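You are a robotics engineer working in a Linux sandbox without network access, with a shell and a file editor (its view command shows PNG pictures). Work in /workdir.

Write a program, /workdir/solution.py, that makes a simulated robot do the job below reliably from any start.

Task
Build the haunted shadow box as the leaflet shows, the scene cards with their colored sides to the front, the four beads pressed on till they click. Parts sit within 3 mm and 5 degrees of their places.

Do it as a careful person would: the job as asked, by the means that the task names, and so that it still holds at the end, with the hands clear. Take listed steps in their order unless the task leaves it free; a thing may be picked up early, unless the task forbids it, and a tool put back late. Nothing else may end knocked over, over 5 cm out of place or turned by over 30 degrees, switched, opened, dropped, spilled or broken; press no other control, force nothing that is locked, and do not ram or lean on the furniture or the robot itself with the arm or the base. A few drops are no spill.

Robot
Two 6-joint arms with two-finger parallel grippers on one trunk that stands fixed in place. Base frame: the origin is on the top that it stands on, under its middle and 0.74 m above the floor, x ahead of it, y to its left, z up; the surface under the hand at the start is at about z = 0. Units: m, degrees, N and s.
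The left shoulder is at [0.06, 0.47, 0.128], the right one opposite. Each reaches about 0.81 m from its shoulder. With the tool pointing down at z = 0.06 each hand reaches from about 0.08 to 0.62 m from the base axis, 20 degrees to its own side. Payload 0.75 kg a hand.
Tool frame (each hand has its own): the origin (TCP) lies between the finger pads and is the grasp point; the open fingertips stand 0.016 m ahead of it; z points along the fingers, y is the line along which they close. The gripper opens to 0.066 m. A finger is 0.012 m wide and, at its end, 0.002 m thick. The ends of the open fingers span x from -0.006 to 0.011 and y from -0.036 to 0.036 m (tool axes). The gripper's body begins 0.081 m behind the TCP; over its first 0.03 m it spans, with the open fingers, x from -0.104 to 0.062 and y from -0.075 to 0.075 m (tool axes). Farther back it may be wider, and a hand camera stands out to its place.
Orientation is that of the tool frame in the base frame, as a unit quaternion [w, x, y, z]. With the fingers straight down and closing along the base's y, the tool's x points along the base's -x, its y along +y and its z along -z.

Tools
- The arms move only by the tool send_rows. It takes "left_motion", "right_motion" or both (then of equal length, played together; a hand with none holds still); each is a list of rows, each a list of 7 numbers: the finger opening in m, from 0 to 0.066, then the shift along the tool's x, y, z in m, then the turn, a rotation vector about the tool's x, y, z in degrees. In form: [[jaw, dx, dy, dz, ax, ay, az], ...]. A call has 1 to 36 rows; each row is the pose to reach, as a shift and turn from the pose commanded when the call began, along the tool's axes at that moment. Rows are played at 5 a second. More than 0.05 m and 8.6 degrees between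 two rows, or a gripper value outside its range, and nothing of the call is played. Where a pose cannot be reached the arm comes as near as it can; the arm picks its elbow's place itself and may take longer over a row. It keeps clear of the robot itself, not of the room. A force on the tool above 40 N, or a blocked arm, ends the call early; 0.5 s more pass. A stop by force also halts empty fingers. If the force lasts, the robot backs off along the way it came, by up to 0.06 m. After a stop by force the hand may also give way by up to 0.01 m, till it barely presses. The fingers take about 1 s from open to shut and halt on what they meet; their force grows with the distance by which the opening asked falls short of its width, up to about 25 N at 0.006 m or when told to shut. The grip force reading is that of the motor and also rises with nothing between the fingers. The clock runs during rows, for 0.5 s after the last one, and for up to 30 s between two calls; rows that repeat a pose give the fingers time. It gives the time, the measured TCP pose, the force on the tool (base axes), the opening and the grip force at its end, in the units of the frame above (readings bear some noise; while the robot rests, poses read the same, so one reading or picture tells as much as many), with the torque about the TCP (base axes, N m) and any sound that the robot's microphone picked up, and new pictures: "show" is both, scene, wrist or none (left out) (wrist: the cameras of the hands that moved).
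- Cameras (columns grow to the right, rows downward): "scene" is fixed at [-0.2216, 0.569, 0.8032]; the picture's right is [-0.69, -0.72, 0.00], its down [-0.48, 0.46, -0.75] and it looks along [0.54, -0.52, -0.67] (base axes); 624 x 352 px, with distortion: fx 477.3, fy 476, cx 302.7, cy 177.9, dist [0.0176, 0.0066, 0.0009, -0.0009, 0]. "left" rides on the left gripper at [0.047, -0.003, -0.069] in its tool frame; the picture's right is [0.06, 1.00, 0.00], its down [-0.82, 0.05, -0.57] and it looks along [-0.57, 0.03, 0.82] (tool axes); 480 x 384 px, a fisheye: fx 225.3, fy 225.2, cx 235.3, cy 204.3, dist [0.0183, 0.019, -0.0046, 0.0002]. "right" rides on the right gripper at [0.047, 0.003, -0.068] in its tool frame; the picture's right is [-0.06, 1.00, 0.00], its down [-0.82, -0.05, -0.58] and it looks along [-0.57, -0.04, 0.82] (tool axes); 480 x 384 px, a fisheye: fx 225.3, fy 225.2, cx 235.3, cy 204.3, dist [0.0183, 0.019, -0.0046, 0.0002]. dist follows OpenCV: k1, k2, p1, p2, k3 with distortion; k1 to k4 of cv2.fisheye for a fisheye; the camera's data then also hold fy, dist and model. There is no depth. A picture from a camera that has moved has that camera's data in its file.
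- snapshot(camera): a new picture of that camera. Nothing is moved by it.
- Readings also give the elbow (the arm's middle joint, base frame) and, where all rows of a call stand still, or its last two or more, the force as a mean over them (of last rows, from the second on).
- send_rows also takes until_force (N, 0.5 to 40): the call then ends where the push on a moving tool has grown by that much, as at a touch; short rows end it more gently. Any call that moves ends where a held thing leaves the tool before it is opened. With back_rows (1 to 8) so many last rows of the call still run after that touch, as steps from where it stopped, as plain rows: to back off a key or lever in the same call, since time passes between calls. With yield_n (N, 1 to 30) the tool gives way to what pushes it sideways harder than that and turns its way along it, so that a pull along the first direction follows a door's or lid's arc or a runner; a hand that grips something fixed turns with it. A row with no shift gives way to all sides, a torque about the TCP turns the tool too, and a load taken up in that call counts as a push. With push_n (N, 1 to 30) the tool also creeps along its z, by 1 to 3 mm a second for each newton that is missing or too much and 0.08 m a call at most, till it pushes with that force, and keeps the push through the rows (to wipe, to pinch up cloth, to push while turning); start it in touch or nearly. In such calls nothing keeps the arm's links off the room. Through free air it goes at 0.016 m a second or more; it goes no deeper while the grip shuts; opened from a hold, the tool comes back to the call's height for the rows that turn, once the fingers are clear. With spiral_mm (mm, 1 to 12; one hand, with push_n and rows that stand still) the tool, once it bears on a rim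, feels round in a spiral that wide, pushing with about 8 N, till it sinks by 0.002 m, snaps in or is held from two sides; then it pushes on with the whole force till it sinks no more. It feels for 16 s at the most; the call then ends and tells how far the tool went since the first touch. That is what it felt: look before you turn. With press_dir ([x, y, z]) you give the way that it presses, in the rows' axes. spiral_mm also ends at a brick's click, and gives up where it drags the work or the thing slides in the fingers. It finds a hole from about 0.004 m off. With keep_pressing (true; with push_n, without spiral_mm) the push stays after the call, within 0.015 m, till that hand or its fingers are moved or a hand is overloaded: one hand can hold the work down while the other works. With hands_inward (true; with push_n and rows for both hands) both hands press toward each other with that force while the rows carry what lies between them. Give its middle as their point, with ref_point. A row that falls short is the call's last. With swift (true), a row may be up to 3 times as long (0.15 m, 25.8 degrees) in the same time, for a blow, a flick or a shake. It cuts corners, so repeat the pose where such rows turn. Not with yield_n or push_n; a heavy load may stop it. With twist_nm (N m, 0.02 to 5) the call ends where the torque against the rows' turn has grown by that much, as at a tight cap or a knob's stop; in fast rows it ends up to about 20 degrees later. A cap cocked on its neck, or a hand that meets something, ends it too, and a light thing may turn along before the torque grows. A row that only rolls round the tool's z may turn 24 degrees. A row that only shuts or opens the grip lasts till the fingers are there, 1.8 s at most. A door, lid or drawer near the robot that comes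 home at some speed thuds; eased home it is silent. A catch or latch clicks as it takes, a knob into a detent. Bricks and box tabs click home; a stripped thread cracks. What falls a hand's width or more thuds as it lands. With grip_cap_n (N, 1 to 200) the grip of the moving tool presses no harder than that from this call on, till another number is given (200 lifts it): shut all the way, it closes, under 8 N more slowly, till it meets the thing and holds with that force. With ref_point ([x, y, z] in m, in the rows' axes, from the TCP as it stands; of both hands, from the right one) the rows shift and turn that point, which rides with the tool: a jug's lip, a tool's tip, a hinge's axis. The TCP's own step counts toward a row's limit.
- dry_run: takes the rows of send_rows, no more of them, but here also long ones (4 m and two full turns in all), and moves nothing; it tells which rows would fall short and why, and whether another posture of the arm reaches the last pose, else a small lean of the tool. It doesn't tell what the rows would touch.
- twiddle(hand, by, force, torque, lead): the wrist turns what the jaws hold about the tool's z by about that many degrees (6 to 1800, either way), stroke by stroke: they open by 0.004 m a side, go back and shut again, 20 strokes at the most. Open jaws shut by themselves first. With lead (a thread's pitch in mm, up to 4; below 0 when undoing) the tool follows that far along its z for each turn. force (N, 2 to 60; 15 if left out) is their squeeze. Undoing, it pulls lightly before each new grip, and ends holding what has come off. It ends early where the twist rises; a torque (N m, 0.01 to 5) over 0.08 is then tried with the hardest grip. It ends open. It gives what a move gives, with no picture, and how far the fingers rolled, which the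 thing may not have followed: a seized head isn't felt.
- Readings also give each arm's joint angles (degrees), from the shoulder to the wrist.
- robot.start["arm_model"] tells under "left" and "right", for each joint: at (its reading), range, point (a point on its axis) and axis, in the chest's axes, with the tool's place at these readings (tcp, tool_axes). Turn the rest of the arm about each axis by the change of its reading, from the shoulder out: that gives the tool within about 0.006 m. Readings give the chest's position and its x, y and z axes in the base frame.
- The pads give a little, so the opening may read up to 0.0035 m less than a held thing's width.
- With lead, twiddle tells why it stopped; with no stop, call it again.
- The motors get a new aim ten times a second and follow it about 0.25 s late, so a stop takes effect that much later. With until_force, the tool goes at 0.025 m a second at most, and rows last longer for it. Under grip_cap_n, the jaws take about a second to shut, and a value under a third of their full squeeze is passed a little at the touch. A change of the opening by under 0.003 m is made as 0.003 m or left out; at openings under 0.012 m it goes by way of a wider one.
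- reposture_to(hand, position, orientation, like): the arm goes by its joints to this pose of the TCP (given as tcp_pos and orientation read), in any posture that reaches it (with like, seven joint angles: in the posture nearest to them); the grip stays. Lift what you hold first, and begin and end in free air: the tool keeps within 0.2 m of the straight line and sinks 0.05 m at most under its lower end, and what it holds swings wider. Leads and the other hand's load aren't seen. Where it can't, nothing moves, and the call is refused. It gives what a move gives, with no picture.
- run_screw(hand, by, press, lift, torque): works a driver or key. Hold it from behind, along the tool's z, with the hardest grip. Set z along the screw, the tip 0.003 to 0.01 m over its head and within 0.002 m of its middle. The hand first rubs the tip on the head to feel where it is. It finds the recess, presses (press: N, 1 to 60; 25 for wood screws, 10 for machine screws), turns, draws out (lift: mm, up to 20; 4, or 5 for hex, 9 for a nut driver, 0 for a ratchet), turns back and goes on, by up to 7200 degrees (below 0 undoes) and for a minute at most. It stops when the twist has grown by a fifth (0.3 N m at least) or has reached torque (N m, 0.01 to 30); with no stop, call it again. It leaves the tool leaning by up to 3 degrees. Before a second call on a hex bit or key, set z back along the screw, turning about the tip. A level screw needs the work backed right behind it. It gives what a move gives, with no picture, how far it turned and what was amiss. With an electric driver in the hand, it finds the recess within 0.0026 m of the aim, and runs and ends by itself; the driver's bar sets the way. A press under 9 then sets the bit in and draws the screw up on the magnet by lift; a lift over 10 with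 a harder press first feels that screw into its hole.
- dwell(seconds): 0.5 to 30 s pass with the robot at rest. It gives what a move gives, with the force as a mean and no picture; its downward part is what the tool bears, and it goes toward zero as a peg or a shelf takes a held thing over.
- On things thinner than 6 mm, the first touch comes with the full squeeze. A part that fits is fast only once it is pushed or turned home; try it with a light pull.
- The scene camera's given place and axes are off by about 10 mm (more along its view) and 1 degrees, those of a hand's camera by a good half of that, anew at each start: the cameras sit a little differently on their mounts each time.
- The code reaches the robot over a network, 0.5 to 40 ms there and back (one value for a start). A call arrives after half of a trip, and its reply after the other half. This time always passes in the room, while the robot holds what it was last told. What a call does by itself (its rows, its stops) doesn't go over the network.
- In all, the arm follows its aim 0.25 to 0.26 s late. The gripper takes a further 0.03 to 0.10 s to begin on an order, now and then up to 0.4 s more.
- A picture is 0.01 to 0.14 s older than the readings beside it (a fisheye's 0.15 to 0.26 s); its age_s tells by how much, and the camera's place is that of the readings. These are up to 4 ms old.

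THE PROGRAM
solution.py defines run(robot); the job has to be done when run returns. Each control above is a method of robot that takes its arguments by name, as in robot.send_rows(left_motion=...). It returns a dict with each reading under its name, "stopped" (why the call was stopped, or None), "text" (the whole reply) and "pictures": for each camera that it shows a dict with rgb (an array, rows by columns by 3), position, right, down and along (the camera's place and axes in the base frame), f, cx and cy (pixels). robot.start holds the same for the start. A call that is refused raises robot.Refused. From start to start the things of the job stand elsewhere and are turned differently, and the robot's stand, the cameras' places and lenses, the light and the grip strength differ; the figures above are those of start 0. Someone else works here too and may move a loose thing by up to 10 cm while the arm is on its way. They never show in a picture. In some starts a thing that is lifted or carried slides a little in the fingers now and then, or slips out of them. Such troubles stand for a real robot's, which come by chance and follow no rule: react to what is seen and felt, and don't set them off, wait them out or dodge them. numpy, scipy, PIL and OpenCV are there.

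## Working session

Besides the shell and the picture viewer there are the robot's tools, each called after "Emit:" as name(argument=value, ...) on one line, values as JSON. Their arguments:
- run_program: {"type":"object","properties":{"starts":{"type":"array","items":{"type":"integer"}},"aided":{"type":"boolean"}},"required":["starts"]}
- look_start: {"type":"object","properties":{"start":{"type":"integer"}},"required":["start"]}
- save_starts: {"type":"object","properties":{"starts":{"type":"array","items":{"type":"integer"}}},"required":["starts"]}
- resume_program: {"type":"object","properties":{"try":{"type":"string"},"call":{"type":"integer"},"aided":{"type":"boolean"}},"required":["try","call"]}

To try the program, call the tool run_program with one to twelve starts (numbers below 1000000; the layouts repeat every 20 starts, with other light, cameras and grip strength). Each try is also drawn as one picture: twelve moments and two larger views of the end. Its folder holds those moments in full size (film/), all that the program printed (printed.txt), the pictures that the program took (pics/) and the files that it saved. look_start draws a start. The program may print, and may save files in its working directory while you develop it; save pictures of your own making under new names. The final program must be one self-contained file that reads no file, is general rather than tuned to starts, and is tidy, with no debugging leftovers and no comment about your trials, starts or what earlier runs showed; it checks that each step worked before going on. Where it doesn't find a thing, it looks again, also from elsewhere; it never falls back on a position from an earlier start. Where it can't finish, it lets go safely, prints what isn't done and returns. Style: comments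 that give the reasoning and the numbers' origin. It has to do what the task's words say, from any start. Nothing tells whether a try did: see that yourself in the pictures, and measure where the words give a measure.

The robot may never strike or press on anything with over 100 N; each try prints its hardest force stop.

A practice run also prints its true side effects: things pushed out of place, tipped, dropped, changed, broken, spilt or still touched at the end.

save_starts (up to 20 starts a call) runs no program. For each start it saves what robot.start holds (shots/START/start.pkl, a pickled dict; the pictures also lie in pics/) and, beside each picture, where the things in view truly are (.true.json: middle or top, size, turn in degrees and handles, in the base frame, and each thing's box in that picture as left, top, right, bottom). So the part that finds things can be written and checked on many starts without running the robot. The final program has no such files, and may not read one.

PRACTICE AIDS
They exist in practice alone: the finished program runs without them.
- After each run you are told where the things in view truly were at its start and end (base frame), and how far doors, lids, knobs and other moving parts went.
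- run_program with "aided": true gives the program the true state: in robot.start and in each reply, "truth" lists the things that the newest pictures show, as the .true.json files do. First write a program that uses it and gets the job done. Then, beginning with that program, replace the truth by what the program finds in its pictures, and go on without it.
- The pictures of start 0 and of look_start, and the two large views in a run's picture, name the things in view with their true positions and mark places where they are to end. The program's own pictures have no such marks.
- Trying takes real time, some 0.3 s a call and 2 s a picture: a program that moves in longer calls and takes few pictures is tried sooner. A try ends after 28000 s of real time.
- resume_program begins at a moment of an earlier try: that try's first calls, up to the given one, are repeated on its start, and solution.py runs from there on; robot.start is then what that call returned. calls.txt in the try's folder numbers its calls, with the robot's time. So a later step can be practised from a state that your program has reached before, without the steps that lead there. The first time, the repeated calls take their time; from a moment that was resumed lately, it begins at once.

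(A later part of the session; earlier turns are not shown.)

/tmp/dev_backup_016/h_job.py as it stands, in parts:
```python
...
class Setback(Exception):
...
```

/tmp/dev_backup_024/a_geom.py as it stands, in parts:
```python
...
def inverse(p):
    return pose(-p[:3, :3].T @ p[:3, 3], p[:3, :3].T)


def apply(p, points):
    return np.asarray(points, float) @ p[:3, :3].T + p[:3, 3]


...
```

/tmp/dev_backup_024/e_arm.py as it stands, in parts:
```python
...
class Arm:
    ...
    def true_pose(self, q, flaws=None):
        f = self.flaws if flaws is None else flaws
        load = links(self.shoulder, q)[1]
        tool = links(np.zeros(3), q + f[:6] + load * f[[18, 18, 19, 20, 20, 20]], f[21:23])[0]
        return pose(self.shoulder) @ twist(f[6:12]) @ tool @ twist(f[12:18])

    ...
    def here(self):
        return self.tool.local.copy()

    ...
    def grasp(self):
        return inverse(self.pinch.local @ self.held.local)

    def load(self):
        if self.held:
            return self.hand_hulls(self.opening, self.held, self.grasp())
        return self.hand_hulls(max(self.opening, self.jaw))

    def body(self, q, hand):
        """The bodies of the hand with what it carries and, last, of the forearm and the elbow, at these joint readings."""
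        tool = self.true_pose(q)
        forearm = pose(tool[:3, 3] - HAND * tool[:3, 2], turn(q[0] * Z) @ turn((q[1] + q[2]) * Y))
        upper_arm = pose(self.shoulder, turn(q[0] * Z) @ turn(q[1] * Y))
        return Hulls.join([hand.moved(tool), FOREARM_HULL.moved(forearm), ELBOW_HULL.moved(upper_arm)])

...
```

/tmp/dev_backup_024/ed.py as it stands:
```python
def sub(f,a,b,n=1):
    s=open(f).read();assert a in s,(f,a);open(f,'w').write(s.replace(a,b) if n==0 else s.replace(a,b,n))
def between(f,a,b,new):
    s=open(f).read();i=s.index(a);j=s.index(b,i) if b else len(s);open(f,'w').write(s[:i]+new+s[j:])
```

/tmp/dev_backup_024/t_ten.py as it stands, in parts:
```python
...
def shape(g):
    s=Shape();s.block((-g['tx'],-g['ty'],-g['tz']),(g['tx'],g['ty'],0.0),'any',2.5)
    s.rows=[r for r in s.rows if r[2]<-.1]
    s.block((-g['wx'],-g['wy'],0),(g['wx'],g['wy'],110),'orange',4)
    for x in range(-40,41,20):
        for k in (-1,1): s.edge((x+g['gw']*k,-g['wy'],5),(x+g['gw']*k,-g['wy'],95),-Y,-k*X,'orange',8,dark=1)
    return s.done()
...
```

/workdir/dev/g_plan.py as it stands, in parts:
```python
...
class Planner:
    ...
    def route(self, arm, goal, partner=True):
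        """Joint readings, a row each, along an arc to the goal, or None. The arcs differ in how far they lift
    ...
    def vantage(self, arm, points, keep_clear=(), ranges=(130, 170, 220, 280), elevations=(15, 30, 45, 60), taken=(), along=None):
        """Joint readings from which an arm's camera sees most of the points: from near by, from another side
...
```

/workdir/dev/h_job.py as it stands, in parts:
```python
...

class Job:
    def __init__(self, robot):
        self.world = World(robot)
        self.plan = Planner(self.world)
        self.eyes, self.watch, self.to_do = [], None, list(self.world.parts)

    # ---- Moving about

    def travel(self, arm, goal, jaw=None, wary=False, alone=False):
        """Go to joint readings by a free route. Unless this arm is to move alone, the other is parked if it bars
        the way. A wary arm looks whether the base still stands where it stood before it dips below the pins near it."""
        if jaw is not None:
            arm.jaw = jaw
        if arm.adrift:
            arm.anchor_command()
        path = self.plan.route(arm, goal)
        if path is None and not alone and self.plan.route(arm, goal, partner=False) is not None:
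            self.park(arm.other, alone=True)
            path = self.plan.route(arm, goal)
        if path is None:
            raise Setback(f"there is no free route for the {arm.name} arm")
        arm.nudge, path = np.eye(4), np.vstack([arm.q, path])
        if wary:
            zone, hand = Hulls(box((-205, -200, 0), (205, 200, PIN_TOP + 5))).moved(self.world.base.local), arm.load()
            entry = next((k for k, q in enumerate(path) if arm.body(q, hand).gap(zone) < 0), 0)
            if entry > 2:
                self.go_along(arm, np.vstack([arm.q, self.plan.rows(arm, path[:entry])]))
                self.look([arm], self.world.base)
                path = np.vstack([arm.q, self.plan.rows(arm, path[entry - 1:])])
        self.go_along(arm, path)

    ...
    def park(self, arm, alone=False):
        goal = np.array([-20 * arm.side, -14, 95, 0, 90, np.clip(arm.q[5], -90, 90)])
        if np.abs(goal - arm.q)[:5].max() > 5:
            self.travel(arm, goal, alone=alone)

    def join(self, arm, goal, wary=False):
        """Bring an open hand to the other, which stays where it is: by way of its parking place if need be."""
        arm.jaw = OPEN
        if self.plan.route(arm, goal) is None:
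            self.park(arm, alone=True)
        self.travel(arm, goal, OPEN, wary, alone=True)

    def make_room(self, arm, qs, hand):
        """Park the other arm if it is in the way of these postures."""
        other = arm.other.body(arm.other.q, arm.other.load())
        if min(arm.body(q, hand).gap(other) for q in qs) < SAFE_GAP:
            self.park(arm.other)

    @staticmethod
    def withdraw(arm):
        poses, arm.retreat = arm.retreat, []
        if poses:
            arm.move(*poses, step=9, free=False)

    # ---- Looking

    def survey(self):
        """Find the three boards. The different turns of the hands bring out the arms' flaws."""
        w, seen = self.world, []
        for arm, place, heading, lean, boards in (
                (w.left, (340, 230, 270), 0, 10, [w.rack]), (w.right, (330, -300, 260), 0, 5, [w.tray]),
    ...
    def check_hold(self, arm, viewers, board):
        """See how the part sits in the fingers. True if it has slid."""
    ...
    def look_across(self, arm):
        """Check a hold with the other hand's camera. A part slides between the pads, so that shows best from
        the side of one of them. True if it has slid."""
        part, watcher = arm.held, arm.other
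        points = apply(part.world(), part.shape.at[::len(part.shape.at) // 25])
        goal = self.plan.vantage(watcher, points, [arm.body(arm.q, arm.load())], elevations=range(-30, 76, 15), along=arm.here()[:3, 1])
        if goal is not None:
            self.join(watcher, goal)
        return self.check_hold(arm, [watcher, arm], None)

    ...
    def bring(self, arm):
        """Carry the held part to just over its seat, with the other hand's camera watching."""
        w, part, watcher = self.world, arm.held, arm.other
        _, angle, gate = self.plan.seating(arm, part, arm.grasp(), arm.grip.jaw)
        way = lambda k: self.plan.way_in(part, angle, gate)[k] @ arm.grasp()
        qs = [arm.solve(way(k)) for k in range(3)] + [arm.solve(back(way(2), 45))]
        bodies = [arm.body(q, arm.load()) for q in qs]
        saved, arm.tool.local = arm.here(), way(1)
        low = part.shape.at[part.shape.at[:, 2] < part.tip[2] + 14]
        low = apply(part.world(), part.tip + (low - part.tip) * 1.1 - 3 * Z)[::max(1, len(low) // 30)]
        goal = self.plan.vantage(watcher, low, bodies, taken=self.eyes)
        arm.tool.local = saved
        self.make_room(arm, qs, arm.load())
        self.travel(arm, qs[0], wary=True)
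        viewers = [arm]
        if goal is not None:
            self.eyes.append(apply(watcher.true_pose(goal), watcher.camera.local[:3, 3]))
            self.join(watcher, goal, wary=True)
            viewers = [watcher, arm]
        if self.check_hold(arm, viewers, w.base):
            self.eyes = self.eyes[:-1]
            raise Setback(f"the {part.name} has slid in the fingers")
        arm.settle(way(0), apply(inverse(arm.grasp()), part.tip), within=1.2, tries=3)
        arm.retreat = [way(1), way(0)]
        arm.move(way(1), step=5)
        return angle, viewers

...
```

```bash
cd /workdir/dev && cat ed.py && python3 - <<'E'
from ed import *
between('h_job.py','    def join(self, arm, goal, wary=False):','    def make_room','''    def join(self, arm, goal, wary=False):
        """Bring an open hand to the other, which stays where it is: by way of its parking place if need be."""
        arm.jaw = OPEN
        if self.plan.route(arm, goal) is None:
            self.park(arm, alone=True)
        self.travel(arm, goal, OPEN, wary, alone=True)

    def post(self, arm, points, keep_clear, eyes, ahead=None, **where):
        """Bring an open hand to where it sees the points past the other, which stays where it is or, near the
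        base, is about to go to a pose ahead. False if there is no such place that it can get to."""
        arm.jaw = OPEN
        for _ in range(3):
            now = arm.other.here()
            arm.other.tool.local = now if ahead is None else ahead
            goal = self.plan.vantage(arm, points, keep_clear, taken=eyes, **where)
            arm.other.tool.local = now
            if goal is None:
                break
            eyes.append(apply(arm.true_pose(goal), arm.camera.local[:3, 3]))
            with suppress(NoRoute):
                self.join(arm, goal, wary=ahead is not None)
                return True
        return False

''')
sub('h_job.py','''            raise Setback(f"there is no free route for the {arm.name} arm")''','''            raise NoRoute(f"there is no free route for the {arm.name} arm")''')
sub('h_job.py','''

class Job:
''','''

class NoRoute(Setback):
    """Nothing has moved, so another goal may be tried at once."""


class Job:
''')
sub('h_job.py','''        goal = self.plan.vantage(watcher, points, [arm.body(arm.q, arm.load())], elevations=range(-30, 76, 15), along=arm.here()[:3, 1])
        if goal is not None:
            self.join(watcher, goal)
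''','''        self.post(watcher, points, [arm.body(arm.q, arm.load())], [], elevations=range(-30, 76, 15), along=arm.here()[:3, 1])
''')
between('h_job.py','''        bodies = [arm.body(q, arm.load()) for q in qs]
''','''        if self.check_hold(arm, viewers, w.base):
            self.eyes''','''        self.make_room(arm, qs, arm.load())
        self.travel(arm, qs[0], wary=True)
        low = part.shape.at[part.shape.at[:, 2] < part.tip[2] + 14]
        low = apply(way(1) @ inverse(arm.grasp()), part.tip + (low - part.tip) * 1.1 - 3 * Z)[::max(1, len(low) // 30)]
        watched = self.post(watcher, low, [arm.body(q, arm.load()) for q in qs], self.eyes, way(1))
        viewers = [watcher, arm] if watched else [arm]
''')
E
sed -n '/def bring/,/def tap_in/p' h_job.py; sed -n '/def post/,/def make_room/p' h_job.py
```

```text
def sub(f,a,b,n=1):
    s=open(f).read();assert a in s,(f,a);open(f,'w').write(s.replace(a,b) if n==0 else s.replace(a,b,n))
def between(f,a,b,new):
    s=open(f).read();i=s.index(a);j=s.index(b,i) if b else len(s);open(f,'w').write(s[:i]+new+s[j:])
    def bring(self, arm):
        """Carry the held part to just over its seat, with the other hand's camera watching."""
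        w, part, watcher = self.world, arm.held, arm.other
        _, angle, gate = self.plan.seating(arm, part, arm.grasp(), arm.grip.jaw)
        way = lambda k: self.plan.way_in(part, angle, gate)[k] @ arm.grasp()
        qs = [arm.solve(way(k)) for k in range(3)] + [arm.solve(back(way(2), 45))]
        self.make_room(arm, qs, arm.load())
        self.travel(arm, qs[0], wary=True)
        low = part.shape.at[part.shape.at[:, 2] < part.tip[2] + 14]
        low = apply(way(1) @ inverse(arm.grasp()), part.tip + (low - part.tip) * 1.1 - 3 * Z)[::max(1, len(low) // 30)]
        watched = self.post(watcher, low, [arm.body(q, arm.load()) for q in qs], self.eyes, way(1))
        viewers = [watcher, arm] if watched else [arm]
        if self.check_hold(arm, viewers, w.base):
            self.eyes = self.eyes[:-1]
            raise Setback(f"the {part.name} has slid in the fingers")
        arm.settle(way(0), apply(inverse(arm.grasp()), part.tip), within=1.2, tries=3)
        arm.retreat = [way(1), way(0)]
        arm.move(way(1), step=5)
        return angle, viewers

    def tap_in(self, arm, angle, viewers):
    def post(self, arm, points, keep_clear, eyes, ahead=None, **where):
        """Bring an open hand to where it sees the points past the other, which stays where it is or, near the
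        base, is about to go to a pose ahead. False if there is no such place that it can get to."""
        arm.jaw = OPEN
        for _ in range(3):
            now = arm.other.here()
            arm.other.tool.local = now if ahead is None else ahead
            goal = self.plan.vantage(arm, points, keep_clear, taken=eyes, **where)
            arm.other.tool.local = now
            if goal is None:
                break
            eyes.append(apply(arm.true_pose(goal), arm.camera.local[:3, 3]))
            with suppress(NoRoute):
                self.join(arm, goal, wary=ahead is not None)
                return True
        return False

    def make_room(self, arm, qs, hand):
```

```bash
cd /workdir/dev && cat a_geom.py b_shape.py
```

```text
import cv2
import numpy as np
from scipy.spatial.transform import Rotation

# Lengths are in mm and angles in degrees; poses are 4x4 matrices.

X, Y, Z = np.eye(3)


def turn(vector):
    """Rotation matrix of a rotation vector in degrees."""
    return cv2.Rodrigues(np.radians(np.asarray(vector, float)))[0]


def turn_of(matrix):
    """Rotation vector in degrees of a rotation matrix or a pose."""
    return Rotation.from_matrix(matrix[:3, :3]).as_rotvec(degrees=True)


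def pose(place=(0, 0, 0), rotation=np.eye(3)):
    out = np.eye(4)
    out[:3, :3], out[:3, 3] = rotation, place
    return out


def inverse(p):
    return pose(-p[:3, :3].T @ p[:3, 3], p[:3, :3].T)


def apply(p, points):
    return np.asarray(points, float) @ p[:3, :3].T + p[:3, 3]


def twist(six):
    """Pose of a shift and a rotation vector."""
    return pose(six[:3], turn(six[3:]))


def twist_of(p):
    return np.r_[p[:3, 3], turn_of(p)]


def unit(v):
    v = np.asarray(v, float)
    return v / (np.linalg.norm(v, axis=-1, keepdims=True) + 1e-12)


def norm(v):
    return float(np.linalg.norm(v))
from a_geom import *


def box(low, high, far_low=None, far_high=None):
    """The eight corners of a box, or of a frustum whose upper end has other x and y bounds."""
    ends = ((low, high, low[2]), (far_low or low, far_high or high, high[2]))
    return np.array([(x, y, z) for a, b, z in ends for y in (a[1], b[1]) for x in (a[0], b[0])], float)


class Hulls:
    """Convex bodies with eight corners each, for keeping the arms clear of things."""

    FACES = np.array([(0, 1, 3, 2), (4, 5, 7, 6), (0, 1, 5, 4), (2, 3, 7, 6), (0, 2, 6, 4), (1, 3, 7, 5)])
    EDGES = np.array([(0, 1), (0, 2), (0, 4), (1, 5), (2, 6), (3, 7)])  # the other six run alike

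    def __init__(self, corners, normals=None):
        self.corners, self.normals = np.array(corners, float).reshape(-1, 8, 3), normals
        if normals is None:
            a, b, c, d = np.moveaxis(self.corners[:, self.FACES], 2, 0)
            normals = unit(np.cross(c - a, d - b))
            self.normals = normals * np.sign((normals * (a - self.corners.mean(1, keepdims=True))).sum(2, keepdims=True))
        self.levels = (self.normals @ self.corners.transpose(0, 2, 1)).max(2)

    def moved(self, p):
        return Hulls(apply(p, self.corners), self.normals @ p[:3, :3].T)

    @staticmethod
    def join(sets):
        return Hulls(np.vstack([h.corners for h in sets]), np.vstack([h.normals for h in sets]))

    def beyond(self, other):
        heights = other.corners.transpose(1, 0, 2) @ self.normals.transpose(1, 0, 2).reshape(-1, 3).T
        return (heights.min(0).reshape(len(other.corners), 6, -1) - self.levels.T).max(1)

    def gap(self, other):
        """The least distance to the others, or less. Each pair is parted by the best of its faces and, if it
        is close, of the planes along an edge of each."""
        gaps = np.maximum(self.beyond(other), other.beyond(self).T)
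        i, j = np.nonzero(gaps < 10)
        if len(i) and gaps.min() > -20:
            a, b = other.corners[i], self.corners[j]
            edges = [c[:, self.EDGES[:, 1]] - c[:, self.EDGES[:, 0]] for c in (a, b)]
            axes = unit(np.cross(edges[0][:, :, None], edges[1][:, None]).reshape(len(i), -1, 3) + 1e-4)
            a, b = a @ axes.transpose(0, 2, 1), b @ axes.transpose(0, 2, 1)
            gaps[i, j] = np.maximum(gaps[i, j], np.maximum(a.min(1) - b.max(1), b.min(1) - a.max(1)).max(1))
        return gaps.min()


class Shape:
    """What a picture can show of a rigid thing: points along its edges, marks on its faces for their
    colour, and boxes that stand for it where it hides something else. Those are its cores, and its hulls
    enclose it."""

    def __init__(self, *hulls):
        self.rows, self.mark_rows, self.box_rows, self.hulls = [], [], [], Hulls(hulls)

    def sample(self, at, along, face, other, paint, radius=0, dark=0, width=99):
        """A point on the edge between two faces (given by their normals). With a radius, the point lies
        on the axis of a round body and stands for its outline. dark: a hole lies beyond the edge.
        width: that of the narrower face."""
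        self.rows.append(np.r_[at, unit(along), unit(face), unit(other), PAINT_NAMES.index(paint), radius, dark, width])

    def edge(self, a, b, face, other, paint, step=5, **more):
        a, b = np.array(a, float), np.array(b, float)
        n = max(1, int(norm(b - a) / step + 0.37))
        for k in range(n):
            self.sample(a + (b - a) * (k + 0.75) / (n + 0.5), b - a, face, other, paint, **more)

    def block(self, low, high, paint, step=5, foot=True, solid=True):
        low, high = np.array(low, float), np.array(high, float)
        for i in range(3):
            j, k = (i + 1) % 3, (i + 2) % 3
            for sj in (-1, 1):
                for sk in (-1, 1):
                    a = low.copy()
                    a[j], a[k] = (high if sj > 0 else low)[j], (high if sk > 0 else low)[k]
                    b = a.copy()
                    b[i] = high[i]
                    if foot or b[2] > low[2]:
                        self.edge(a, b, sj * np.eye(3)[j], sk * np.eye(3)[k], paint, step,
                                  width=min((high - low)[[j, k]]))
        if solid:
            self.solid(low, high)

    def slot(self, middle, half_x, half_y, paint, step=4):
        """The rim of a rectangular hole in a top face."""
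        m = np.array(middle, float)
        for s in (-1, 1):
            for along, across in ((half_x * X, half_y * Y), (half_y * Y, half_x * X)):
                self.edge(m + s * across - along, m + s * across + along, Z, -s * across, paint, step, dark=1)

    def ring(self, middle, radius, paint, n, face=(0, 1), other=(1, 0), **more):
        """A rim round an upright axis. The normals of its two faces are given outward and upward."""
        for a in np.arange(n) * 2 * np.pi / n:
            axes = np.array([(np.cos(a), np.sin(a), 0), Z])
            self.sample(middle + radius * axes[0], np.cross(Z, axes[0]), face @ axes, other @ axes, paint, **more)

    def rod(self, foot, length, radius, paint, n, top_radius=None):
        """The two side outlines of an upright cylinder or cone."""
        for t in (np.arange(n) + 0.75) / (n + 0.5):
            r = radius if top_radius is None else radius + t * (top_radius - radius)
            for s in (-1, 1):
                self.sample(foot + t * length * Z, Z, Z, Z, paint, radius=s * r)

    def plate(self, outline, half, paint, step=3, hole=False, closed=True, **more):
        """A flat piece across x, 2 * half thick, with an outline that runs anticlockwise in y and z."""
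        outline = np.array(outline, float)
        for a, b in list(zip(outline, np.roll(outline, -1, 0)))[:None if closed else -1]:
            out = np.array([0, b[1] - a[1], a[0] - b[0]]) * (-1 if hole else 1)
            for s in (-1, 1):
                self.edge([s * half, *a], [s * half, *b], s * X, out, paint, step, width=2 * half, **more)

    def mark(self, xs, ys, zs, face, paint):
        for at in np.array(np.meshgrid(xs, ys, zs), float).reshape(3, -1).T:
            self.mark_rows.append(np.r_[at, unit(face), PAINT_NAMES.index(paint)])

    def solid(self, low, high):
        self.box_rows.append((low, high))

    def column(self, foot, radius, height):
        """Boxes that fill an upright cylinder."""
        for x, y in radius * np.array([(0.94, 0.33), (0.7, 0.7), (0.33, 0.94)]):
            self.solid(np.add(foot, (-x, -y, 0)), np.add(foot, (x, y, height)))

    def done(self):
        rows = np.array(self.rows, float).reshape(-1, 16)
        self.at, self.along, self.face, self.other = (rows[:, i:i + 3] for i in (0, 3, 6, 9))
        self.paint, self.radius, self.dark, self.width = rows[:, 12].astype(int), rows[:, 13], rows[:, 14], rows[:, 15]
        self.marks = np.array(self.mark_rows, float).reshape(-1, 7)
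        self.boxes = np.array(self.box_rows, float).reshape(-1, 2, 3)
        self.cores = Hulls([box(*bounds) for bounds in self.boxes])
        return self


# Colours against the white table: log(red/green), log(blue/green), the leeway in these two, and the
# least and most brightness.
PAINTS = {
    "brown": (0.25, -0.33, 0.11, 0.10, 1.10),
    "wood": (0.14, -0.26, 0.11, 0.20, 1.30),
    "orange": (0.57, -0.56, 0.22, 0.06, 1.10),
    "slate": (0.00, 0.05, 0.10, 0.08, 0.50),
    "black": (0.03, -0.02, 0.12, 0.00, 0.40),
    "white": (0.03, -0.07, 0.09, 0.27, 2.00),
    "green": (-0.25, -0.48, 0.19, 0.08, 0.90),
    "blue": (-0.16, 0.41, 0.18, 0.05, 0.80),
    "purple": (0.27, 0.38, 0.18, 0.05, 0.70),
    "flame": (0.16, -0.38, 0.22, 0.25, 1.30),
}
PAINT_NAMES = list(PAINTS)
PAINT_TABLE = np.array(list(PAINTS.values()), np.float32)
```

```bash
cd /workdir/dev && cat c_parts.py
```

```text
from b_shape import *

# The kit's dimensions, measured in pictures. In each frame x runs to the back, y to the left and z up;
# a part's origin lies in the middle of the face that it rests on.
BOARD, DECK = 19, 22  # heights of the rack and the tray, and of the base's top
POST_TOP, PIN_TOP = 133, 146
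POSTS = [(x, y) for x in (60, -60) for y in (80, -80)]
TENON = 14  # the length of tenons and tabs, and the depth of slots and sockets
CARD_HEIGHT, WALL_HEIGHT = 108, 110
LETTERING = box((-105, -30, 6), (-104, 30, 16))  # on the base's front; it would pass for a dark figure
CARD_COLOURS = ("blue", "purple", "black", "green", "white")  # the leaflet's order, back to front

# Each figure's colour, and the left half of its outline (y, z) from the foot to the crown.
FIGURES = {
    "bat": ("purple", [(14, 0), (15, 8), (22, 12), (27, 10), (28.8, 17.5), (25, 27), (14, 23), (6, 19), (4, 29), (2, 24)]),
    "ghost": ("white", [(16, 0), (13, 19), (17, 21), (19.7, 25), (17.5, 28.7), (12, 25), (10.5, 33.5), (7.5, 38), (3, 40.2)]),
    "pumpkin": ("orange", [(12.5, 0), (16.5, 4), (19, 9), (19.7, 14), (19, 19), (16.5, 24), (13, 27.5), (8, 29), (2.7, 28),
                           (2.7, 35)]),
    "cat": ("black", [(15, 0), (15, 5), (12, 5.5), (12.5, 10), (12, 16), (8.5, 24), (9.6, 30), (8.7, 43), (4, 36.7)]),
}


def base_shape():
    shape = Shape(box((-105, -100, 0), (105, 100, DECK)), *(box((x - 5, y - 5, 0), (x + 5, y + 5, POST_TOP)) for x, y in POSTS),
                  *(box((x - 3, y - 3, POST_TOP), (x + 3, y + 3, PIN_TOP)) for x, y in POSTS))
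    shape.block((-105, -100, 0), (105, 100, DECK), "brown", 8, foot=False)
    for side in (-1, 1):
        shape.slot((0, 80 * side, DECK), 30.35, 7.2, "brown")
        shape.ring(np.array((79, 32 * side, DECK)), 19, "brown", 24, other=(-1, 0), dark=1)
    for y in (-52, 0, 52):
        shape.slot((-85, y, DECK), 2.2, 12.35, "brown")
    for x, y in POSTS:
        shape.rod(np.array((x, y, DECK)), POST_TOP - DECK, 5, "wood", 14)
        shape.rod(np.array((x, y, POST_TOP + 1)), 8, 3, "wood", 3)
        shape.column((x, y, DECK), 5, POST_TOP - DECK)
        shape.solid((x - 2.3, y - 2.3, POST_TOP), (x + 2.3, y + 2.3, PIN_TOP - 1))
    shape.mark([-95, -60, -30, 0, 30, 55, 95], [-92, -60, -30, 0, 30, 60, 92], [DECK], Z, "brown")
    return shape.done()


def board_shape(half_x, half_y):
    shape = Shape(box((-half_x, -half_y, 0), (half_x, half_y, BOARD)))
    shape.block((-half_x, -half_y, 0), (half_x, half_y, BOARD), "wood", 10, foot=False)
    shape.mark(np.linspace(-1, 1, 5) * (half_x - 8), np.linspace(-1, 1, 5) * (half_y - 8), [BOARD], Z, "wood")
    return shape.done()


def candle_shape():
    shape = Shape(box((-17, -17, 0), (17, 17, 25)), box((-4, -4, 25), (4, 4, 44)))
    shape.rod(np.zeros(3), 25, 18, "white", 6)
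    shape.ring(25 * Z, 18, "white", 20)
    shape.ring(np.zeros(3), 18, "white", 20, face=(0, -1))
    shape.rod(30 * Z, 6, 4, "flame", 2)
    shape.column((0, 0, 0), 18, 25)
    shape.solid((-2.5, -2.5, 25), (2.5, 2.5, 43))
    shape.mark([-10, 10], [-10, 10], [25], Z, "white")
    shape.mark([0], [0], [43.5], Z, "flame")
    return shape.done()


def wall_shape():
    """The grooves face -y. They are 3.6 wide and 6 deep, and flare to 7.6 at the top. The tenon's end tapers."""
    top = WALL_HEIGHT
    shape = Shape(box((-50, -7, 0), (50, 7, top)), box((-30, -7, -TENON), (30, 7, 0)))
    shape.edge((-50, 7, top), (50, 7, top), Z, Y, "orange")
    for k in (-1, 1):
        shape.edge((50 * k, -7, top), (50 * k, 7, top), Z, k * X, "orange", 4)
        shape.edge((50 * k, -7, 0), (50 * k, 7, 0), -Z, k * X, "orange", 4)
        shape.edge((-29.4, 6.4 * k, -TENON), (29.4, 6.4 * k, -TENON), -Z, k * Y, "wood", 3)
        shape.edge((29.4 * k, -6.4, -TENON), (29.4 * k, 6.4, -TENON), -Z, k * X, "wood", 3)
        for j in (-1, 1):
            shape.edge((50 * k, 7 * j, 0), (50 * k, 7 * j, top), k * X, j * Y, "orange", 6, width=14)
            shape.edge((50 * k, 7 * j, 0), (0, 7 * j, 0), -Z, j * Y, "orange")
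            shape.edge((30 * k, 7 * j, 0), (30 * k, 7 * j, 2 - TENON), k * X, j * Y, "wood", 3, width=14)
    for x in range(-40, 41, 20):
        for k in (-1, 1):
            shape.edge((x + 1.8 * k, -7, 5), (x + 1.8 * k, -7, top - 12), -Y, -k * X, "orange", 14, dark=1)
            shape.edge((x + 3.8 * k, -7, top), (x + 3.8 * k, -1, top), Z, -k * X, "orange", 4, dark=1)
            shape.edge((x + 3.8 * k, -7, top), (x + 10 * k, -7, top), Z, -Y, "orange", 4)
        shape.edge((x - 3.8, -1, top), (x + 3.8, -1, top), Z, -Y, "orange", 4, dark=1)
    shape.solid((-50, -7, 0), (50, 7, top))
    shape.solid((-29.4, -6.4, -TENON), (29.4, 6.4, 0))
    for k in (-1, 1):
        shape.mark([-30, -10, 10, 30], [7 * k], [20, 55, 90], k * Y, "orange")
    shape.mark([-40, -20, 0, 20, 40], [3], [top], Z, "orange")
    return shape.done()


def card_shape(colour):
    """The coloured side faces -x. All but the blue card are frames, 12 wide at the sides and 16 at the top."""
    top = CARD_HEIGHT
    shape = Shape(box((-1.5, -78, 0), (1.5, 78, top)))
    shape.block((-1.5, -78, 0), (1.5, 78, top), colour, 6, solid=colour == "blue")
    if colour != "blue":
        shape.plate([(66, 50), (66, 92), (-66, 92), (-66, 50)], 1.5, colour, 7, hole=True, closed=False)
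        for low, high in (((-78, 0), (-66, top)), ((66, 0), (78, top)), ((-78, 92), (78, top)), ((-78, 0), (78, 20))):
            shape.solid((-1.5, *low), (1.5, *high))
    shape.mark([-1.5], np.arange(-70, 71, 14), [top - 8], -X, colour)
    shape.mark([-1.5], [-72, 72], [30, 50, 70], -X, colour)
    shape.mark([0], np.arange(-70, 71, 14), [top], Z, colour)
    return shape.done()


def roof_shape():
    shape = Shape(box((-70, -92, 0), (70, 92, 4)), box((-10, -30, 4), (10, 30, 26)))
    shape.block((-70, -92, 0), (70, 92, 4), "slate", 8, foot=False)
    shape.block((-10, -30, 4), (10, 30, 26), "brown", 4)
    shape.slot((0, 0, 26), 2.2, 12.35, "brown")
    for x, y in POSTS:
        shape.ring(np.array([x, y, 4]), 3.9, "slate", 8, other=(-1, 0))
    shape.mark([-55, -30, 30, 55], [-70, -45, 0, 45, 70], [4], Z, "slate")
    shape.mark([-6, 6], [-22, 0, 22], [26], Z, "brown")
    return shape.done()


def bead_shape():
    """A cap with a rounded shoulder, which shows only as an outline, and a flat dome."""
    shape = Shape(box((-7.5, -7.5, 0), (7.5, 7.5, 18)))
    shape.rod(np.zeros(3), 14, 7.9, "orange", 5)
    shape.ring(np.zeros(3), 7.9, "orange", 16, face=(0, -1))
    shape.ring(14.5 * Z, 7.8, "orange", 16, face=(1, 0.5), width=0)
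    shape.ring(17.2 * Z, 6.4, "orange", 16, face=(0.15, 1), other=(1, 0.5))
    shape.column((0, 0, 0), 7.6, 15)
    shape.mark([-3, 3], [-3, 3], [17.5], Z, "orange")
    for way in (X, Y, -X, -Y):
        shape.mark([7.9 * way[0]], [7.9 * way[1]], [4, 11], way, "orange")
    return shape.done()


def figure_shape(name):
    paint, half = FIGURES[name]
    half = [(12, -TENON), (12, 0)] + half
    (wide, waist), high = max(half), max(z for _, z in half)
    crown = max(y for y, z in half if z > high - 9)
    shape = Shape(box((-2, -12, -TENON), (2, 12, 0)), box((-2, -wide, 0), (2, wide, waist + 4)),
                  box((-2, -wide, waist + 4), (2, wide, high), (-2, -crown), (2, crown)))
    shape.plate(half + [(-y, z) for y, z in half[::-1]], 2, paint)
    # The ghost's eyes and mouth are all that stands out when it lies on the white table.
    for y, z in ((-4.5, 30), (4.5, 30), (0, 21)) if name == "ghost" else ():
        shape.plate([(y + 2.3 * np.cos(a), z + 3.2 * np.sin(a)) for a in np.radians(range(0, 360, 45))], 2, paint, hole=True, dark=1)
    shape.solid((-2, -11.5, -TENON), (2, 11.5, 19))
    shape.solid((-2, -7, 19), (2, 7, half[-1][1] - 2))
    for k in (-1, 1):
        shape.mark([2 * k], [-8, 0, 8], [3, 13], k * X, paint)
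    return shape.done()


# A finger, with y measured outward from where its tip touches. The corners of its hull:
FINGER = np.array([(8.3, 0, 16.7), (-1.6, 0, 16.7), (8.3, 2, 16.7), (-1.6, 2, 16.7), (-27.7, 7.2, -55), (21.5, 31.1, -50),
                   (-27.7, 33, -55), (28, 9, -55), (28, 34, -57), (19, 4.5, -35)])


def finger_shape(side):
    """The edges of a finger that its hand's camera sees against the background."""
    mirror = np.array([1, side, 1])
    shape = Shape(mirror * box((-31, 1.5, -55), (26, 33, 16.7), (-2, 0), (8.5, 2)), mirror * box((-33, 1.5, -82), (28, 33, -55)))
    shape.edge((8.25, 0, 16.69), (-1.55, 0, 16.69), -side * Y, Z, "black", 2.2)
    shape.edge((-1.55, 0, 16.69), mirror * (-23.73, 6.13, -44.25), -side * Y, 0.3 * Z - X, "black", 4.2)
    shape.edge(mirror * (8.25, 1.94, 16.69), mirror * (17.53, 22.38, -30), X + 0.3 * Z, side * Y - 0.3 * X, "black", 3.3)
    shape.mark([3], [2 * side], [10, 0, -10], X - side * Y, "black")
    for z in range(16, -55, -12):
        depth = 22 - z
        corners = mirror * np.array([(-1.6 - 0.36 * depth, 0.08 * depth, z - 12), (8.3 + 0.2 * depth, 2 + 0.44 * depth, z)])
        shape.solid(corners.min(0), corners.max(0))
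    return shape.done()


def palm_shape():
    """The rail of the fingers, the camera on +x, the bracket on -x and the wrist."""
    shape = Shape(box((-24, -76, -110), (22, 76, -80)), box((22, -10, -98), (62, 10, -74)), box((-70, -28, -120), (-22, 28, -81)),
                  box((-112, -24, -146), (-55, 24, -95)), box((-55, -22, -140), (22, 22, -110)), box((-36, -36, -232), (36, 36, -140)))
    for corners in shape.hulls.corners:
        shape.solid(corners.min(0), corners.max(0))
    return shape.done()


def room_hulls():
    """The table, the robot's shoulders, its mast, which leans back from its foot, and the wall 650 to the right."""
    return Hulls([box((-500, -1000, -500), (1500, 1000, 0)), box((-15, 395, 0), (135, 545, 300)),
                  box((-15, -545, 0), (135, -395, 300)), box((-52, -52, 0), (52, 52, 100)),
                  box((-35, -32, 100), (32, 32, 560), (-180, -32), (-105, 32)), box((-500, -1000, 0), (1500, -644, 1500))])


def leaflet_hulls(foot):
    """The leaflet leans back by 25 degrees and is 400 wide and 270 high; this allows for its turn and shift."""
    return Hulls(box((foot, -290, 0), (foot + 300, 270, 285), (foot + 115, -290), (foot + 300, 270)))
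```

```bash
cd /workdir/dev && cat d_vision.py
```

```text
from scipy.linalg import eigh
from b_shape import *


class Node:
    """A frame that hangs on a parent frame (or on the world), with the shape that it carries."""

    def __init__(self, name, local, parent=None, shape=None):
        self.name, self.local, self.parent, self.shape = name, local, parent, shape

    def world(self):
        return self.local if self.parent is None else self.parent.world() @ self.local

    def chain(self):
        return [self] + (self.parent.chain() if self.parent else [])

    def hang(self, parent):
        """Change the parent and stay in place."""
        here = self.world()
        self.parent, self.local = parent, here if parent is None else inverse(parent.world()) @ here


def variances(spread):
    return np.diag(np.maximum(np.ravel(spread), 0.01) ** 2)


def lookup(image, pixels):
    flat = pixels.reshape(-1, pixels.shape[-2], 2).astype(np.float32)
    out = cv2.remap(image, flat[..., 0], flat[..., 1], cv2.INTER_LINEAR, borderMode=cv2.BORDER_REPLICATE)
    return out.reshape(pixels.shape[:-1] + image.shape[2:])


def paint_match(rgb, paint):
    """0 to 1: how well white-balanced colours agree with paints. The 0.05 keeps the grain of dark
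    places out of the ratios."""
    log = np.log(np.maximum(rgb, 0) + 0.05)
    red, blue, leeway, least, most = np.moveaxis(PAINT_TABLE[paint], -1, 0)
    light = rgb.mean(-1)
    off = ((log[..., 0] - log[..., 1] - red) ** 2 + (log[..., 2] - log[..., 1] - blue) ** 2 / 2) / leeway ** 2
    return np.exp(-0.5 * (off + (np.maximum(least - light, 0) / 0.06) ** 2 + (np.maximum(light - most, 0) / 0.1) ** 2))


class View:
    """A picture of a hand's fisheye camera, and the node of that camera."""

    def __init__(self, picture, camera):
        self.camera, self.raw = camera, picture["rgb"]
        self.focal = np.array([picture["f"], picture["fy"]])
        self.centre = np.array([picture["cx"], picture["cy"]])
        self.dist = np.array(picture["dist"], float)
        rgb = cv2.GaussianBlur(self.raw.astype(np.float32), (0, 0), 0.6)
        self.rgb = rgb / self.white(rgb)
        rows, columns = np.indices(rgb.shape[:2])
        # The lens lights a circle 1.19 focal lengths in radius.
        self.open = (np.hypot(columns - self.centre[0], rows - self.centre[1]) < 1.14 * self.focal[0]).astype(np.float32)
        self.open[:3], self.open[-3:], self.open[:, :3], self.open[:, -3:] = 0, 0, 0, 0
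        self.own = set()
        self.maps = {}

    @staticmethod
    def white(rgb):
        """The colour of the table, the room's walls and the leaflet: the bright pixels with the most blue."""
        pixels = rgb[::4, ::4].reshape(-1, 3) + 1
        pixels = pixels[pixels[:, 2] >= np.percentile(pixels[:, 2], 88)]
        return np.median(pixels, 0)

    def project(self, points):
        """Pixels of points in the camera's frame."""
        r = np.hypot(points[..., 0], points[..., 1]) + 1e-9
        t = np.arctan2(r, points[..., 2])
        k, t2 = self.dist.astype(points.dtype), t * t
        scale = t * (1 + t2 * (k[0] + t2 * (k[1] + t2 * (k[2] + t2 * k[3])))) / r
        return points[..., :2] * scale[..., None] * self.focal.astype(points.dtype) + self.centre.astype(points.dtype)

    def pixels(self, world_points):
        return self.project(apply(inverse(self.camera.world()), world_points))

    def cover(self, world_points, margin):
        """Blank out what a convex body close to the lens hides. Lines bend in a fisheye picture, so the
        hull is taken in a flat projection and then bent."""
        points = apply(inverse(self.camera.world()), world_points)
        hull = cv2.convexHull((points[:, :2] / np.maximum(points[:, 2:], 1)).astype(np.float32), returnPoints=False)[:, 0]
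        rays = unit(points[hull])
        t = np.linspace(0, 1, 12)[None, :, None]
        outline = self.project((rays[:, None] * (1 - t) + np.roll(rays, -1, 0)[:, None] * t).reshape(-1, 3))
        outline = np.round(outline * 16).astype(np.int32)
        cv2.fillPoly(self.open, [outline], 0, shift=4)
        cv2.polylines(self.open, [outline], True, 0, 2 * margin + 1, shift=4)

    def edge_map(self, blur):
        """Edges as a field of doubled angles: a model edge scores where it runs along them, while
        clutter averages out."""
        if "edges" not in self.maps:
            log = np.log(self.rgb + 0.08)
            light = log.mean(2, keepdims=True)
            channels = np.concatenate([light, 1.5 * (log - light)], 2)
            gx, gy = (cv2.Sobel(channels, cv2.CV_32F, i, 1 - i) / 8 for i in (1, 0))
            xx, xy, yy = (gx * gx).sum(2), (gx * gy).sum(2), (gy * gy).sum(2)
            self.maps["edges"] = np.dstack([xx - yy, 2 * xy]) * (self.open / (xx + yy + 0.04 ** 2))[..., None]
        if blur not in self.maps:
            self.maps[blur] = cv2.GaussianBlur(self.maps["edges"], (0, 0), blur) * np.sqrt(1 + blur ** 2 / 2).astype(np.float32)
        return self.maps[blur]

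    def heed_only(self, paint, things):
        """Keep only those edges in the edge map that border on a paint and are none of the known things'."""
        free, t = cv2.erode(self.open, np.ones((5, 5))), np.linspace(0, 1, 12)[:, None]
        faces = Hulls.join([node.shape.hulls.moved(node.world()) for node in things]).corners[:, Hulls.FACES, None]
        cv2.polylines(free, np.int32(self.pixels(faces * (1 - t) + np.roll(faces, -1, 2) * t).reshape(-1, 48, 2)), True, 0, 3)
        for pixel in np.vstack([Outline(self, node, things).place()[1] for node in things]):
            cv2.circle(free, np.int32(pixel + 0.5), 2, 0, -1)
        self.edge_map(1)
        edges = self.maps["edges"] * (free * cv2.dilate(paint_match(self.rgb, paint), np.ones((3, 3))))[..., None]
        self.maps = {"edges": edges * np.linalg.norm(edges, axis=2, keepdims=True)}

    def knots(self, size):
        """Where edges run all ways within about size pixels, as those of a thing do and those of a gap don't."""
        edges, blur = self.maps["edges"], lambda image, share: cv2.GaussianBlur(image, (0, 0), share * size)
        return np.sqrt(np.abs(size * blur(blur(np.linalg.norm(edges, axis=2), 0.1) - np.linalg.norm(blur(edges, 0.1), axis=2), 0.2)))

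    def paint_map(self, paint, blur):
        if ("paint", paint) not in self.maps:
            self.maps["paint", paint] = (paint_match(self.rgb, paint) * self.open + 0.3 * (1 - self.open)).astype(np.float32)
        if (paint, blur) not in self.maps:
            self.maps[paint, blur] = cv2.GaussianBlur(self.maps["paint", paint], (0, 0), blur)
        return self.maps[paint, blur]


def hidden(points, eye, nodes, own=None):
    """Which world points lie behind the boxes of these nodes. The boxes of the points' own node are
    shrunk so that its surface stays in view, the others are grown to keep off their outlines."""
    out = np.zeros(len(points), bool)
    for node in nodes:
        if not len(node.shape.boxes):
            continue
        back = inverse(node.world())
        start, ends = apply(back, eye), apply(back, points)
        grow = -0.3 if node is own else 0.6
        low, high = node.shape.boxes[:, 0] - grow, node.shape.boxes[:, 1] + grow
        rate = 1 / (ends - start + 1e-9)
        a, b = (low.min(0) - start) * rate, (high.max(0) - start) * rate
        near = np.flatnonzero(np.minimum(a, b).max(1) < np.minimum(np.maximum(a, b).min(1), 1))
        if len(near):
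            a, b = (low - start) * rate[near, None], (high - start) * rate[near, None]
            enter, leave = np.minimum(a, b).max(2), np.maximum(a, b).min(2)
            out[near] |= ((enter < leave) & (enter < 1) & (leave > 0)).any(1)
    return out


def marks_in_view(view, node, scene):
    """The world points and paints of a node's colour marks that face the camera and aren't hidden."""
    world, marks, eye = node.world(), node.shape.marks, view.camera.world()[:3, 3]
    at = apply(world, marks[:, :3])
    seen = (unit(eye - at) * (marks[:, 3:6] @ world[:3, :3].T)).sum(1) > 0.1
    return np.c_[at, marks[:, 6]][seen & ~hidden(at, eye, [n for n in scene if n not in view.own], node)]


def colour_match(views, node, scene):
    """0 to 1: how well the views show a node's colours; 0.5 if they show none of its marks."""
    matches = [np.array([0.5])]
    for view in views:
        marks = marks_in_view(view, node, scene)
        if len(marks):
            pixels = view.pixels(marks[:, :3])[None]
            match = paint_match(lookup(view.rgb, pixels)[0], marks[:, 3].astype(int))
            matches.append(match[lookup(view.open, pixels)[0] > 0.99])
    return np.concatenate(matches).mean()


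class Outline:
    """The edge points of a node that a view should show."""

    def __init__(self, view, node, scene, masked=True):
        self.view, self.node = view, node
        shape, world = node.shape, node.world()
        eye = view.camera.world()[:3, 3]
        self.index = np.arange(len(shape.at))
        at = self.local_points()
        sight = apply(inverse(world), eye) - at
        distance = np.linalg.norm(sight, axis=1)
        sight = sight / distance[:, None]
        face, other = (sight * shape.face).sum(1), (sight * shape.other).sum(1)
        is_round = shape.radius != 0
        # An edge between two faces that are both in view is faint; it counts only where the narrower
        # face is 4 pixels wide, so that it isn't mixed up with the outline beside it.
        crease = (np.minimum(face, other) > 0) & ~is_round
        wide = np.minimum(face, other) * shape.width * view.focal[0] / distance > 4
        keep = is_round | ((np.maximum(face, other) > 0.03) & (~crease | wide | (shape.width > 90)))
        keep &= np.abs((sight * shape.along).sum(1)) < 0.96
        # The way from the edge into the face that is turned more to the camera.
        first = ((face > other) | (shape.dark > 0))[:, None]
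        front, rear = np.where(first, shape.face, shape.other), np.where(first, shape.other, shape.face)
        inward = np.where(is_round[:, None], shape.at - at, front * (front * rear).sum(1)[:, None] - rear)
        self.index, self.inward, self.crease = np.flatnonzero(keep), unit(inward[keep]), crease[keep]
        points, pixels, _ = self.place()
        seen = np.ones(len(points), bool)
        if len(points):
            seen = ~hidden(points, eye, [n for n in scene if n not in view.own], node)
            if masked:
                seen &= lookup(view.open, pixels[None])[0] > 0.99
        self.keep(seen)

    def keep(self, which):
        self.index, self.inward, self.crease = self.index[which], self.inward[which], self.crease[which]

    def local_points(self):
        shape, i = self.node.shape, self.index
        at, radius = shape.at[i], shape.radius[i, None]
        sight = apply(inverse(self.node.world()), self.view.camera.world()[:3, 3]) - at
        sight[:, 2] = 0
        lean = np.minimum(np.abs(radius) / (np.linalg.norm(sight, axis=1, keepdims=True) + 1e-9), 1)
        sight = unit(sight)
        return at + radius * np.sqrt(1 - lean ** 2) * np.cross(Z, sight) + np.abs(radius) * lean * sight

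    def place(self):
        """World points, their pixels, and the edges' outward normals in the picture."""
        local, world = self.local_points(), self.node.world()
        to_camera = inverse(self.view.camera.world()) @ world
        pixels, along, inward = self.view.project(apply(to_camera, np.array(
            [local, local + 0.1 * self.node.shape.along[self.index], local + 0.1 * self.inward])))
        normal = unit((along - pixels)[:, ::-1] * [1, -1])
        normal *= np.where(((inward - pixels) * normal).sum(1) > 0, -1, 1)[:, None]
        return apply(world, local), pixels, normal

    def measure(self, reach):
        """Seek each edge in the picture, up to reach pixels along its normal."""
        shape, view = self.node.shape, self.view
        _, pixels, normal = self.place()
        n = int(2 * reach)
        steps = np.arange(-n - 5, n + 6) * 0.5
        line = pixels[:, None] + normal[:, None] * steps[:, None]
        side = 1.3 * (normal[:, ::-1] * [1, -1])[:, None]
        colour = (lookup(view.rgb, line) + lookup(view.rgb, line + side) + lookup(view.rgb, line - side)) / 3
        step = colour[:, 6:-2] - colour[:, 2:-6]
        slope = np.linalg.norm(colour[:, 5:-3] - colour[:, 3:-5], axis=2)
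        # A change of hue counts for more than one of brightness, which may be a shadow.
        ratio = step / (colour[:, 4:-4] + 0.1)
        light = ratio.mean(2)
        contrast = np.sqrt(light ** 2 + 3 * ((ratio - light[..., None]) ** 2).sum(2))
        merit = contrast / (contrast + 0.15) * (contrast > 0.05)
        merit *= 0.1 + 0.9 * paint_match(colour[:, :-8], shape.paint[self.index, None]) ** 0.5
        merit *= (shape.dark[self.index, None] == 0) | (light < 0)
        before, peak, after = slope[:, :-2], slope[:, 1:-1], slope[:, 2:]
        steps = steps[5:-5]
        merit = merit[:, 1:-1] * ((peak >= before) & (peak > after))
        best = np.argmax(merit * np.exp(-0.5 * (steps / (0.6 * reach)) ** 2), 1)
        i = np.arange(len(best))
        before, peak, after = before[i, best], peak[i, best], after[i, best]
        offset = steps[best] + 0.25 * np.clip((after - before) / (2 * peak - before - after + 1e-9), -1, 1)
        self.found, self.normal = pixels + normal * offset[:, None], normal
        self.merit = merit[i, best]

    def residual(self):
        """World points, how far (pixels) the found edges lie from them, and how that changes with them."""
        points = apply(self.node.world(), self.local_points())
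        back = inverse(self.view.camera.world())
        moved = self.view.project(apply(back, points + 0.01 * np.vstack([[0, 0, 0], np.eye(3)])[:, None]))
        self.miss = ((self.found - moved[0]) * self.normal).sum(1)
        return points, self.miss, (((moved[1:] - moved[0]) * self.normal).sum(2) / 0.01).T

    def good(self):
        return (np.abs(self.miss) < 0.9) & (self.merit > 0.12)


class Fit:
    """Moves the free nodes until the edges of the targets lie on those in the views.

    covariance tells how far the free nodes may lie from where they are when the fit is made: six rows a
    node, shift and turn in its own axes. scene holds all that can hide something."""

    def __init__(self, views, targets, free, covariance, scene):
        self.views, self.targets, self.free, self.scene = views, targets, free, scene
        self.stiffness, self.covariance = np.linalg.inv(covariance), covariance
        self.prior, self.outlines = self.state(), []

    def state(self):
        return [node.local.copy() for node in self.free]

    def restore(self, state):
        for node, local in zip(self.free, state):
            node.local = local.copy()

    def drift(self):
        return np.concatenate([twist_of(inverse(p) @ node.local) for node, p in zip(self.free, self.prior)])

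    def look(self):
        outlines = [Outline(view, node, self.scene) for view in self.views for node in self.targets]
        self.outlines = [o for o in outlines if len(o.index)]

    def rows(self, outline):
        points, miss, gradient = outline.residual()
        jacobian = np.zeros((len(miss), 6 * len(self.free)))
        for k, node in enumerate(self.free):
            sign = (node in outline.node.chain()) - (node in outline.view.camera.chain())
            if sign:
                world = node.world()
                jacobian[:, 6 * k:6 * k + 3] = sign * gradient @ world[:3, :3]
                jacobian[:, 6 * k + 3:6 * k + 6] = sign * np.radians(np.cross(points - world[:3, 3], gradient) @ world[:3, :3])
        return jacobian, miss

    def run(self, reaches=(5, 3, 2, 1.5)):
        for k, reach in enumerate(reaches):
            if k in (0, len(reaches) - 2):
                self.look()
            for outline in self.outlines:
                outline.measure(reach)
            for scale in (0.4 * reach, 0.25 * reach):
                matrix, pull = self.stiffness.copy(), -self.stiffness @ self.drift()
                for outline in self.outlines:
                    jacobian, miss = self.rows(outline)
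                    # Neighbouring points share their errors, so each counts as good to 0.7 pixels only.
                    weight = outline.merit / (1 + (miss / scale) ** 2) / 0.7 ** 2
                    matrix += jacobian.T @ (jacobian * weight[:, None])
                    pull += jacobian.T @ (miss * weight)
                self.covariance = np.linalg.inv(matrix)
                for node, step in zip(self.free, (self.covariance @ pull).reshape(-1, 6)):
                    node.local = node.local @ twist(step)
        for outline in self.outlines:
            outline.residual()
        return self

    def support(self, *nodes):
        """The share of the edge points in view that lie on an edge in the pictures, and how many are in view."""
        good = np.concatenate([np.zeros(0)] + [o.good() for o in self.outlines if not nodes or o.node in nodes])
        return good.sum() / max(len(good), 1), len(good)

    def weakest_support(self):
        """That share among the points that hold the free node in the direction in which it is least borne out.
        A part that is fitted to some long straight edge has none along it."""
        jacobian = np.vstack([np.zeros((0, 6))] + [self.rows(outline)[0] for outline in self.outlines])
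        good = jacobian[np.concatenate([np.zeros(0, bool)] + [outline.good() for outline in self.outlines])]
        return eigh(good.T @ good + 1e-3 * np.eye(6), jacobian.T @ jacobian + 1e-3 * np.eye(6))[0][0]

    def merit(self):
        share, count = self.support()
        return share ** 2 * count


class Match:
    """Scores how well the targets' edges and colours would agree with the views if the mover, a node that
    they hang on, were shifted and turned. It is coarse, but fast enough for thousands of trials."""

    def __init__(self, views, targets, mover, scene):
        random, frame, self.sets = np.random.default_rng(0), mover.world(), []
        for view in views:
            eye = view.camera.world()
            edges, marks = [], []
            for node in targets:
                outline = Outline(view, node, scene, masked=False)
                points, _, normal = outline.place()
                plain = ~outline.crease | (node.shape.dark[outline.index] > 0)
                edges.append(np.c_[points, normal[:, 0] ** 2 - normal[:, 1] ** 2, 2 * normal[:, 0] * normal[:, 1]][plain])
                marks.append(marks_in_view(view, node, scene))
            edges, marks = random.permutation(np.vstack(edges))[:140], random.permutation(np.vstack(marks))[:60]
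            sign = (mover in targets[0].chain()) - (mover in view.camera.chain())
            if sign and len(edges):
                points = apply(inverse(frame), np.vstack([edges[:, :3], marks[:, :3]])).astype(np.float32)
                self.sets.append((view, sign, inverse(eye) @ frame, points, edges[:, 3:].astype(np.float32), marks[:, 3].astype(int)))

    def score(self, trials, blur):
        rotations, total = Rotation.from_rotvec(trials[:, 3:], degrees=True).as_matrix(), np.zeros(len(trials))
        for view, sign, to_camera, points, angles, paints in self.sets:
            r, t = rotations, trials[:, :3]
            if sign < 0:
                r = r.transpose(0, 2, 1)
                t = -np.einsum("nij,nj->ni", r, t)
            r, t = (to_camera[:3, :3] @ r).astype(np.float32), apply(to_camera, t).astype(np.float32)
            pixels = view.project(points @ r.transpose(0, 2, 1) + t[:, None])
            total += (lookup(view.edge_map(blur), pixels[:, :len(angles)]) * angles).sum(2).mean(1)
            for paint in set(paints):
                total += lookup(view.paint_map(paint, blur), pixels[:, len(angles):][:, paints == paint]).sum(1) * 0.7 / len(paints)
        return total / max(len(self.sets), 1)

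    def apart(self, a, b):
        """How many pixels two trials lie apart in the first view."""
        view, sign, to_camera, points = self.sets[0][:4]
        at = [view.project(apply(to_camera @ (twist(x) if sign > 0 else inverse(twist(x))), points[::5])) for x in (a, b)]
        return np.median(np.linalg.norm(at[0] - at[1], axis=1))


def candidates(views, targets, mover, doubt, scene, count=1500, keep=3):
    """Poses of the mover, which may be off with the covariance doubt, at which the targets agree best with
    the views: a random search that narrows round the best few."""
    random, root, match = np.random.default_rng(0), np.linalg.cholesky(doubt), Match(views, targets, mover, scene)
    if not match.sets:
        return [mover.local.copy()]
    whiten = np.linalg.inv(root).T

    def score(trials, blur):
        return match.score(trials, blur) - 0.01 * ((trials @ whiten) ** 2).sum(1)

    # The search starts as blurred as its trials lie apart in the picture.
    extent = np.sqrt(sum(match.apart(np.zeros(6), step) ** 2 for step in root.T))
    blurs = [b for b in (8.0, 5.0, 3.0) if b < 0.25 * extent] + [2.0, 1.2]
    trials = random.normal(size=(count, 6)) @ root.T
    trials[0] = 0
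    seeds = []
    for trial in trials[np.argsort(-score(trials, blurs[0]))[:count // 10]]:
        if len(seeds) < keep and all(match.apart(trial, seed) > 1.5 * blurs[0] for seed in seeds):
            seeds.append(trial)
    results = []
    for mean in seeds:
        covariance = doubt * min(0.6, 2.5 * blurs[0] / extent) ** 2
        for blur in np.repeat(blurs, 2):
            trials = mean + random.normal(size=(130, 6)) @ np.linalg.cholesky(covariance + 1e-9 * np.eye(6)).T
            trials[0] = mean
            scores = score(trials, blur)
            elite = trials[np.argsort(-scores)[:14]]
            covariance = 0.35 * covariance + 0.75 * (elite - mean).T @ (elite - mean) / len(elite)
            mean = elite[:7].mean(0)
        results.append((-scores.max(), mover.local @ twist(mean)))
    return [local for _, local in sorted(results, key=lambda r: r[0])]
```

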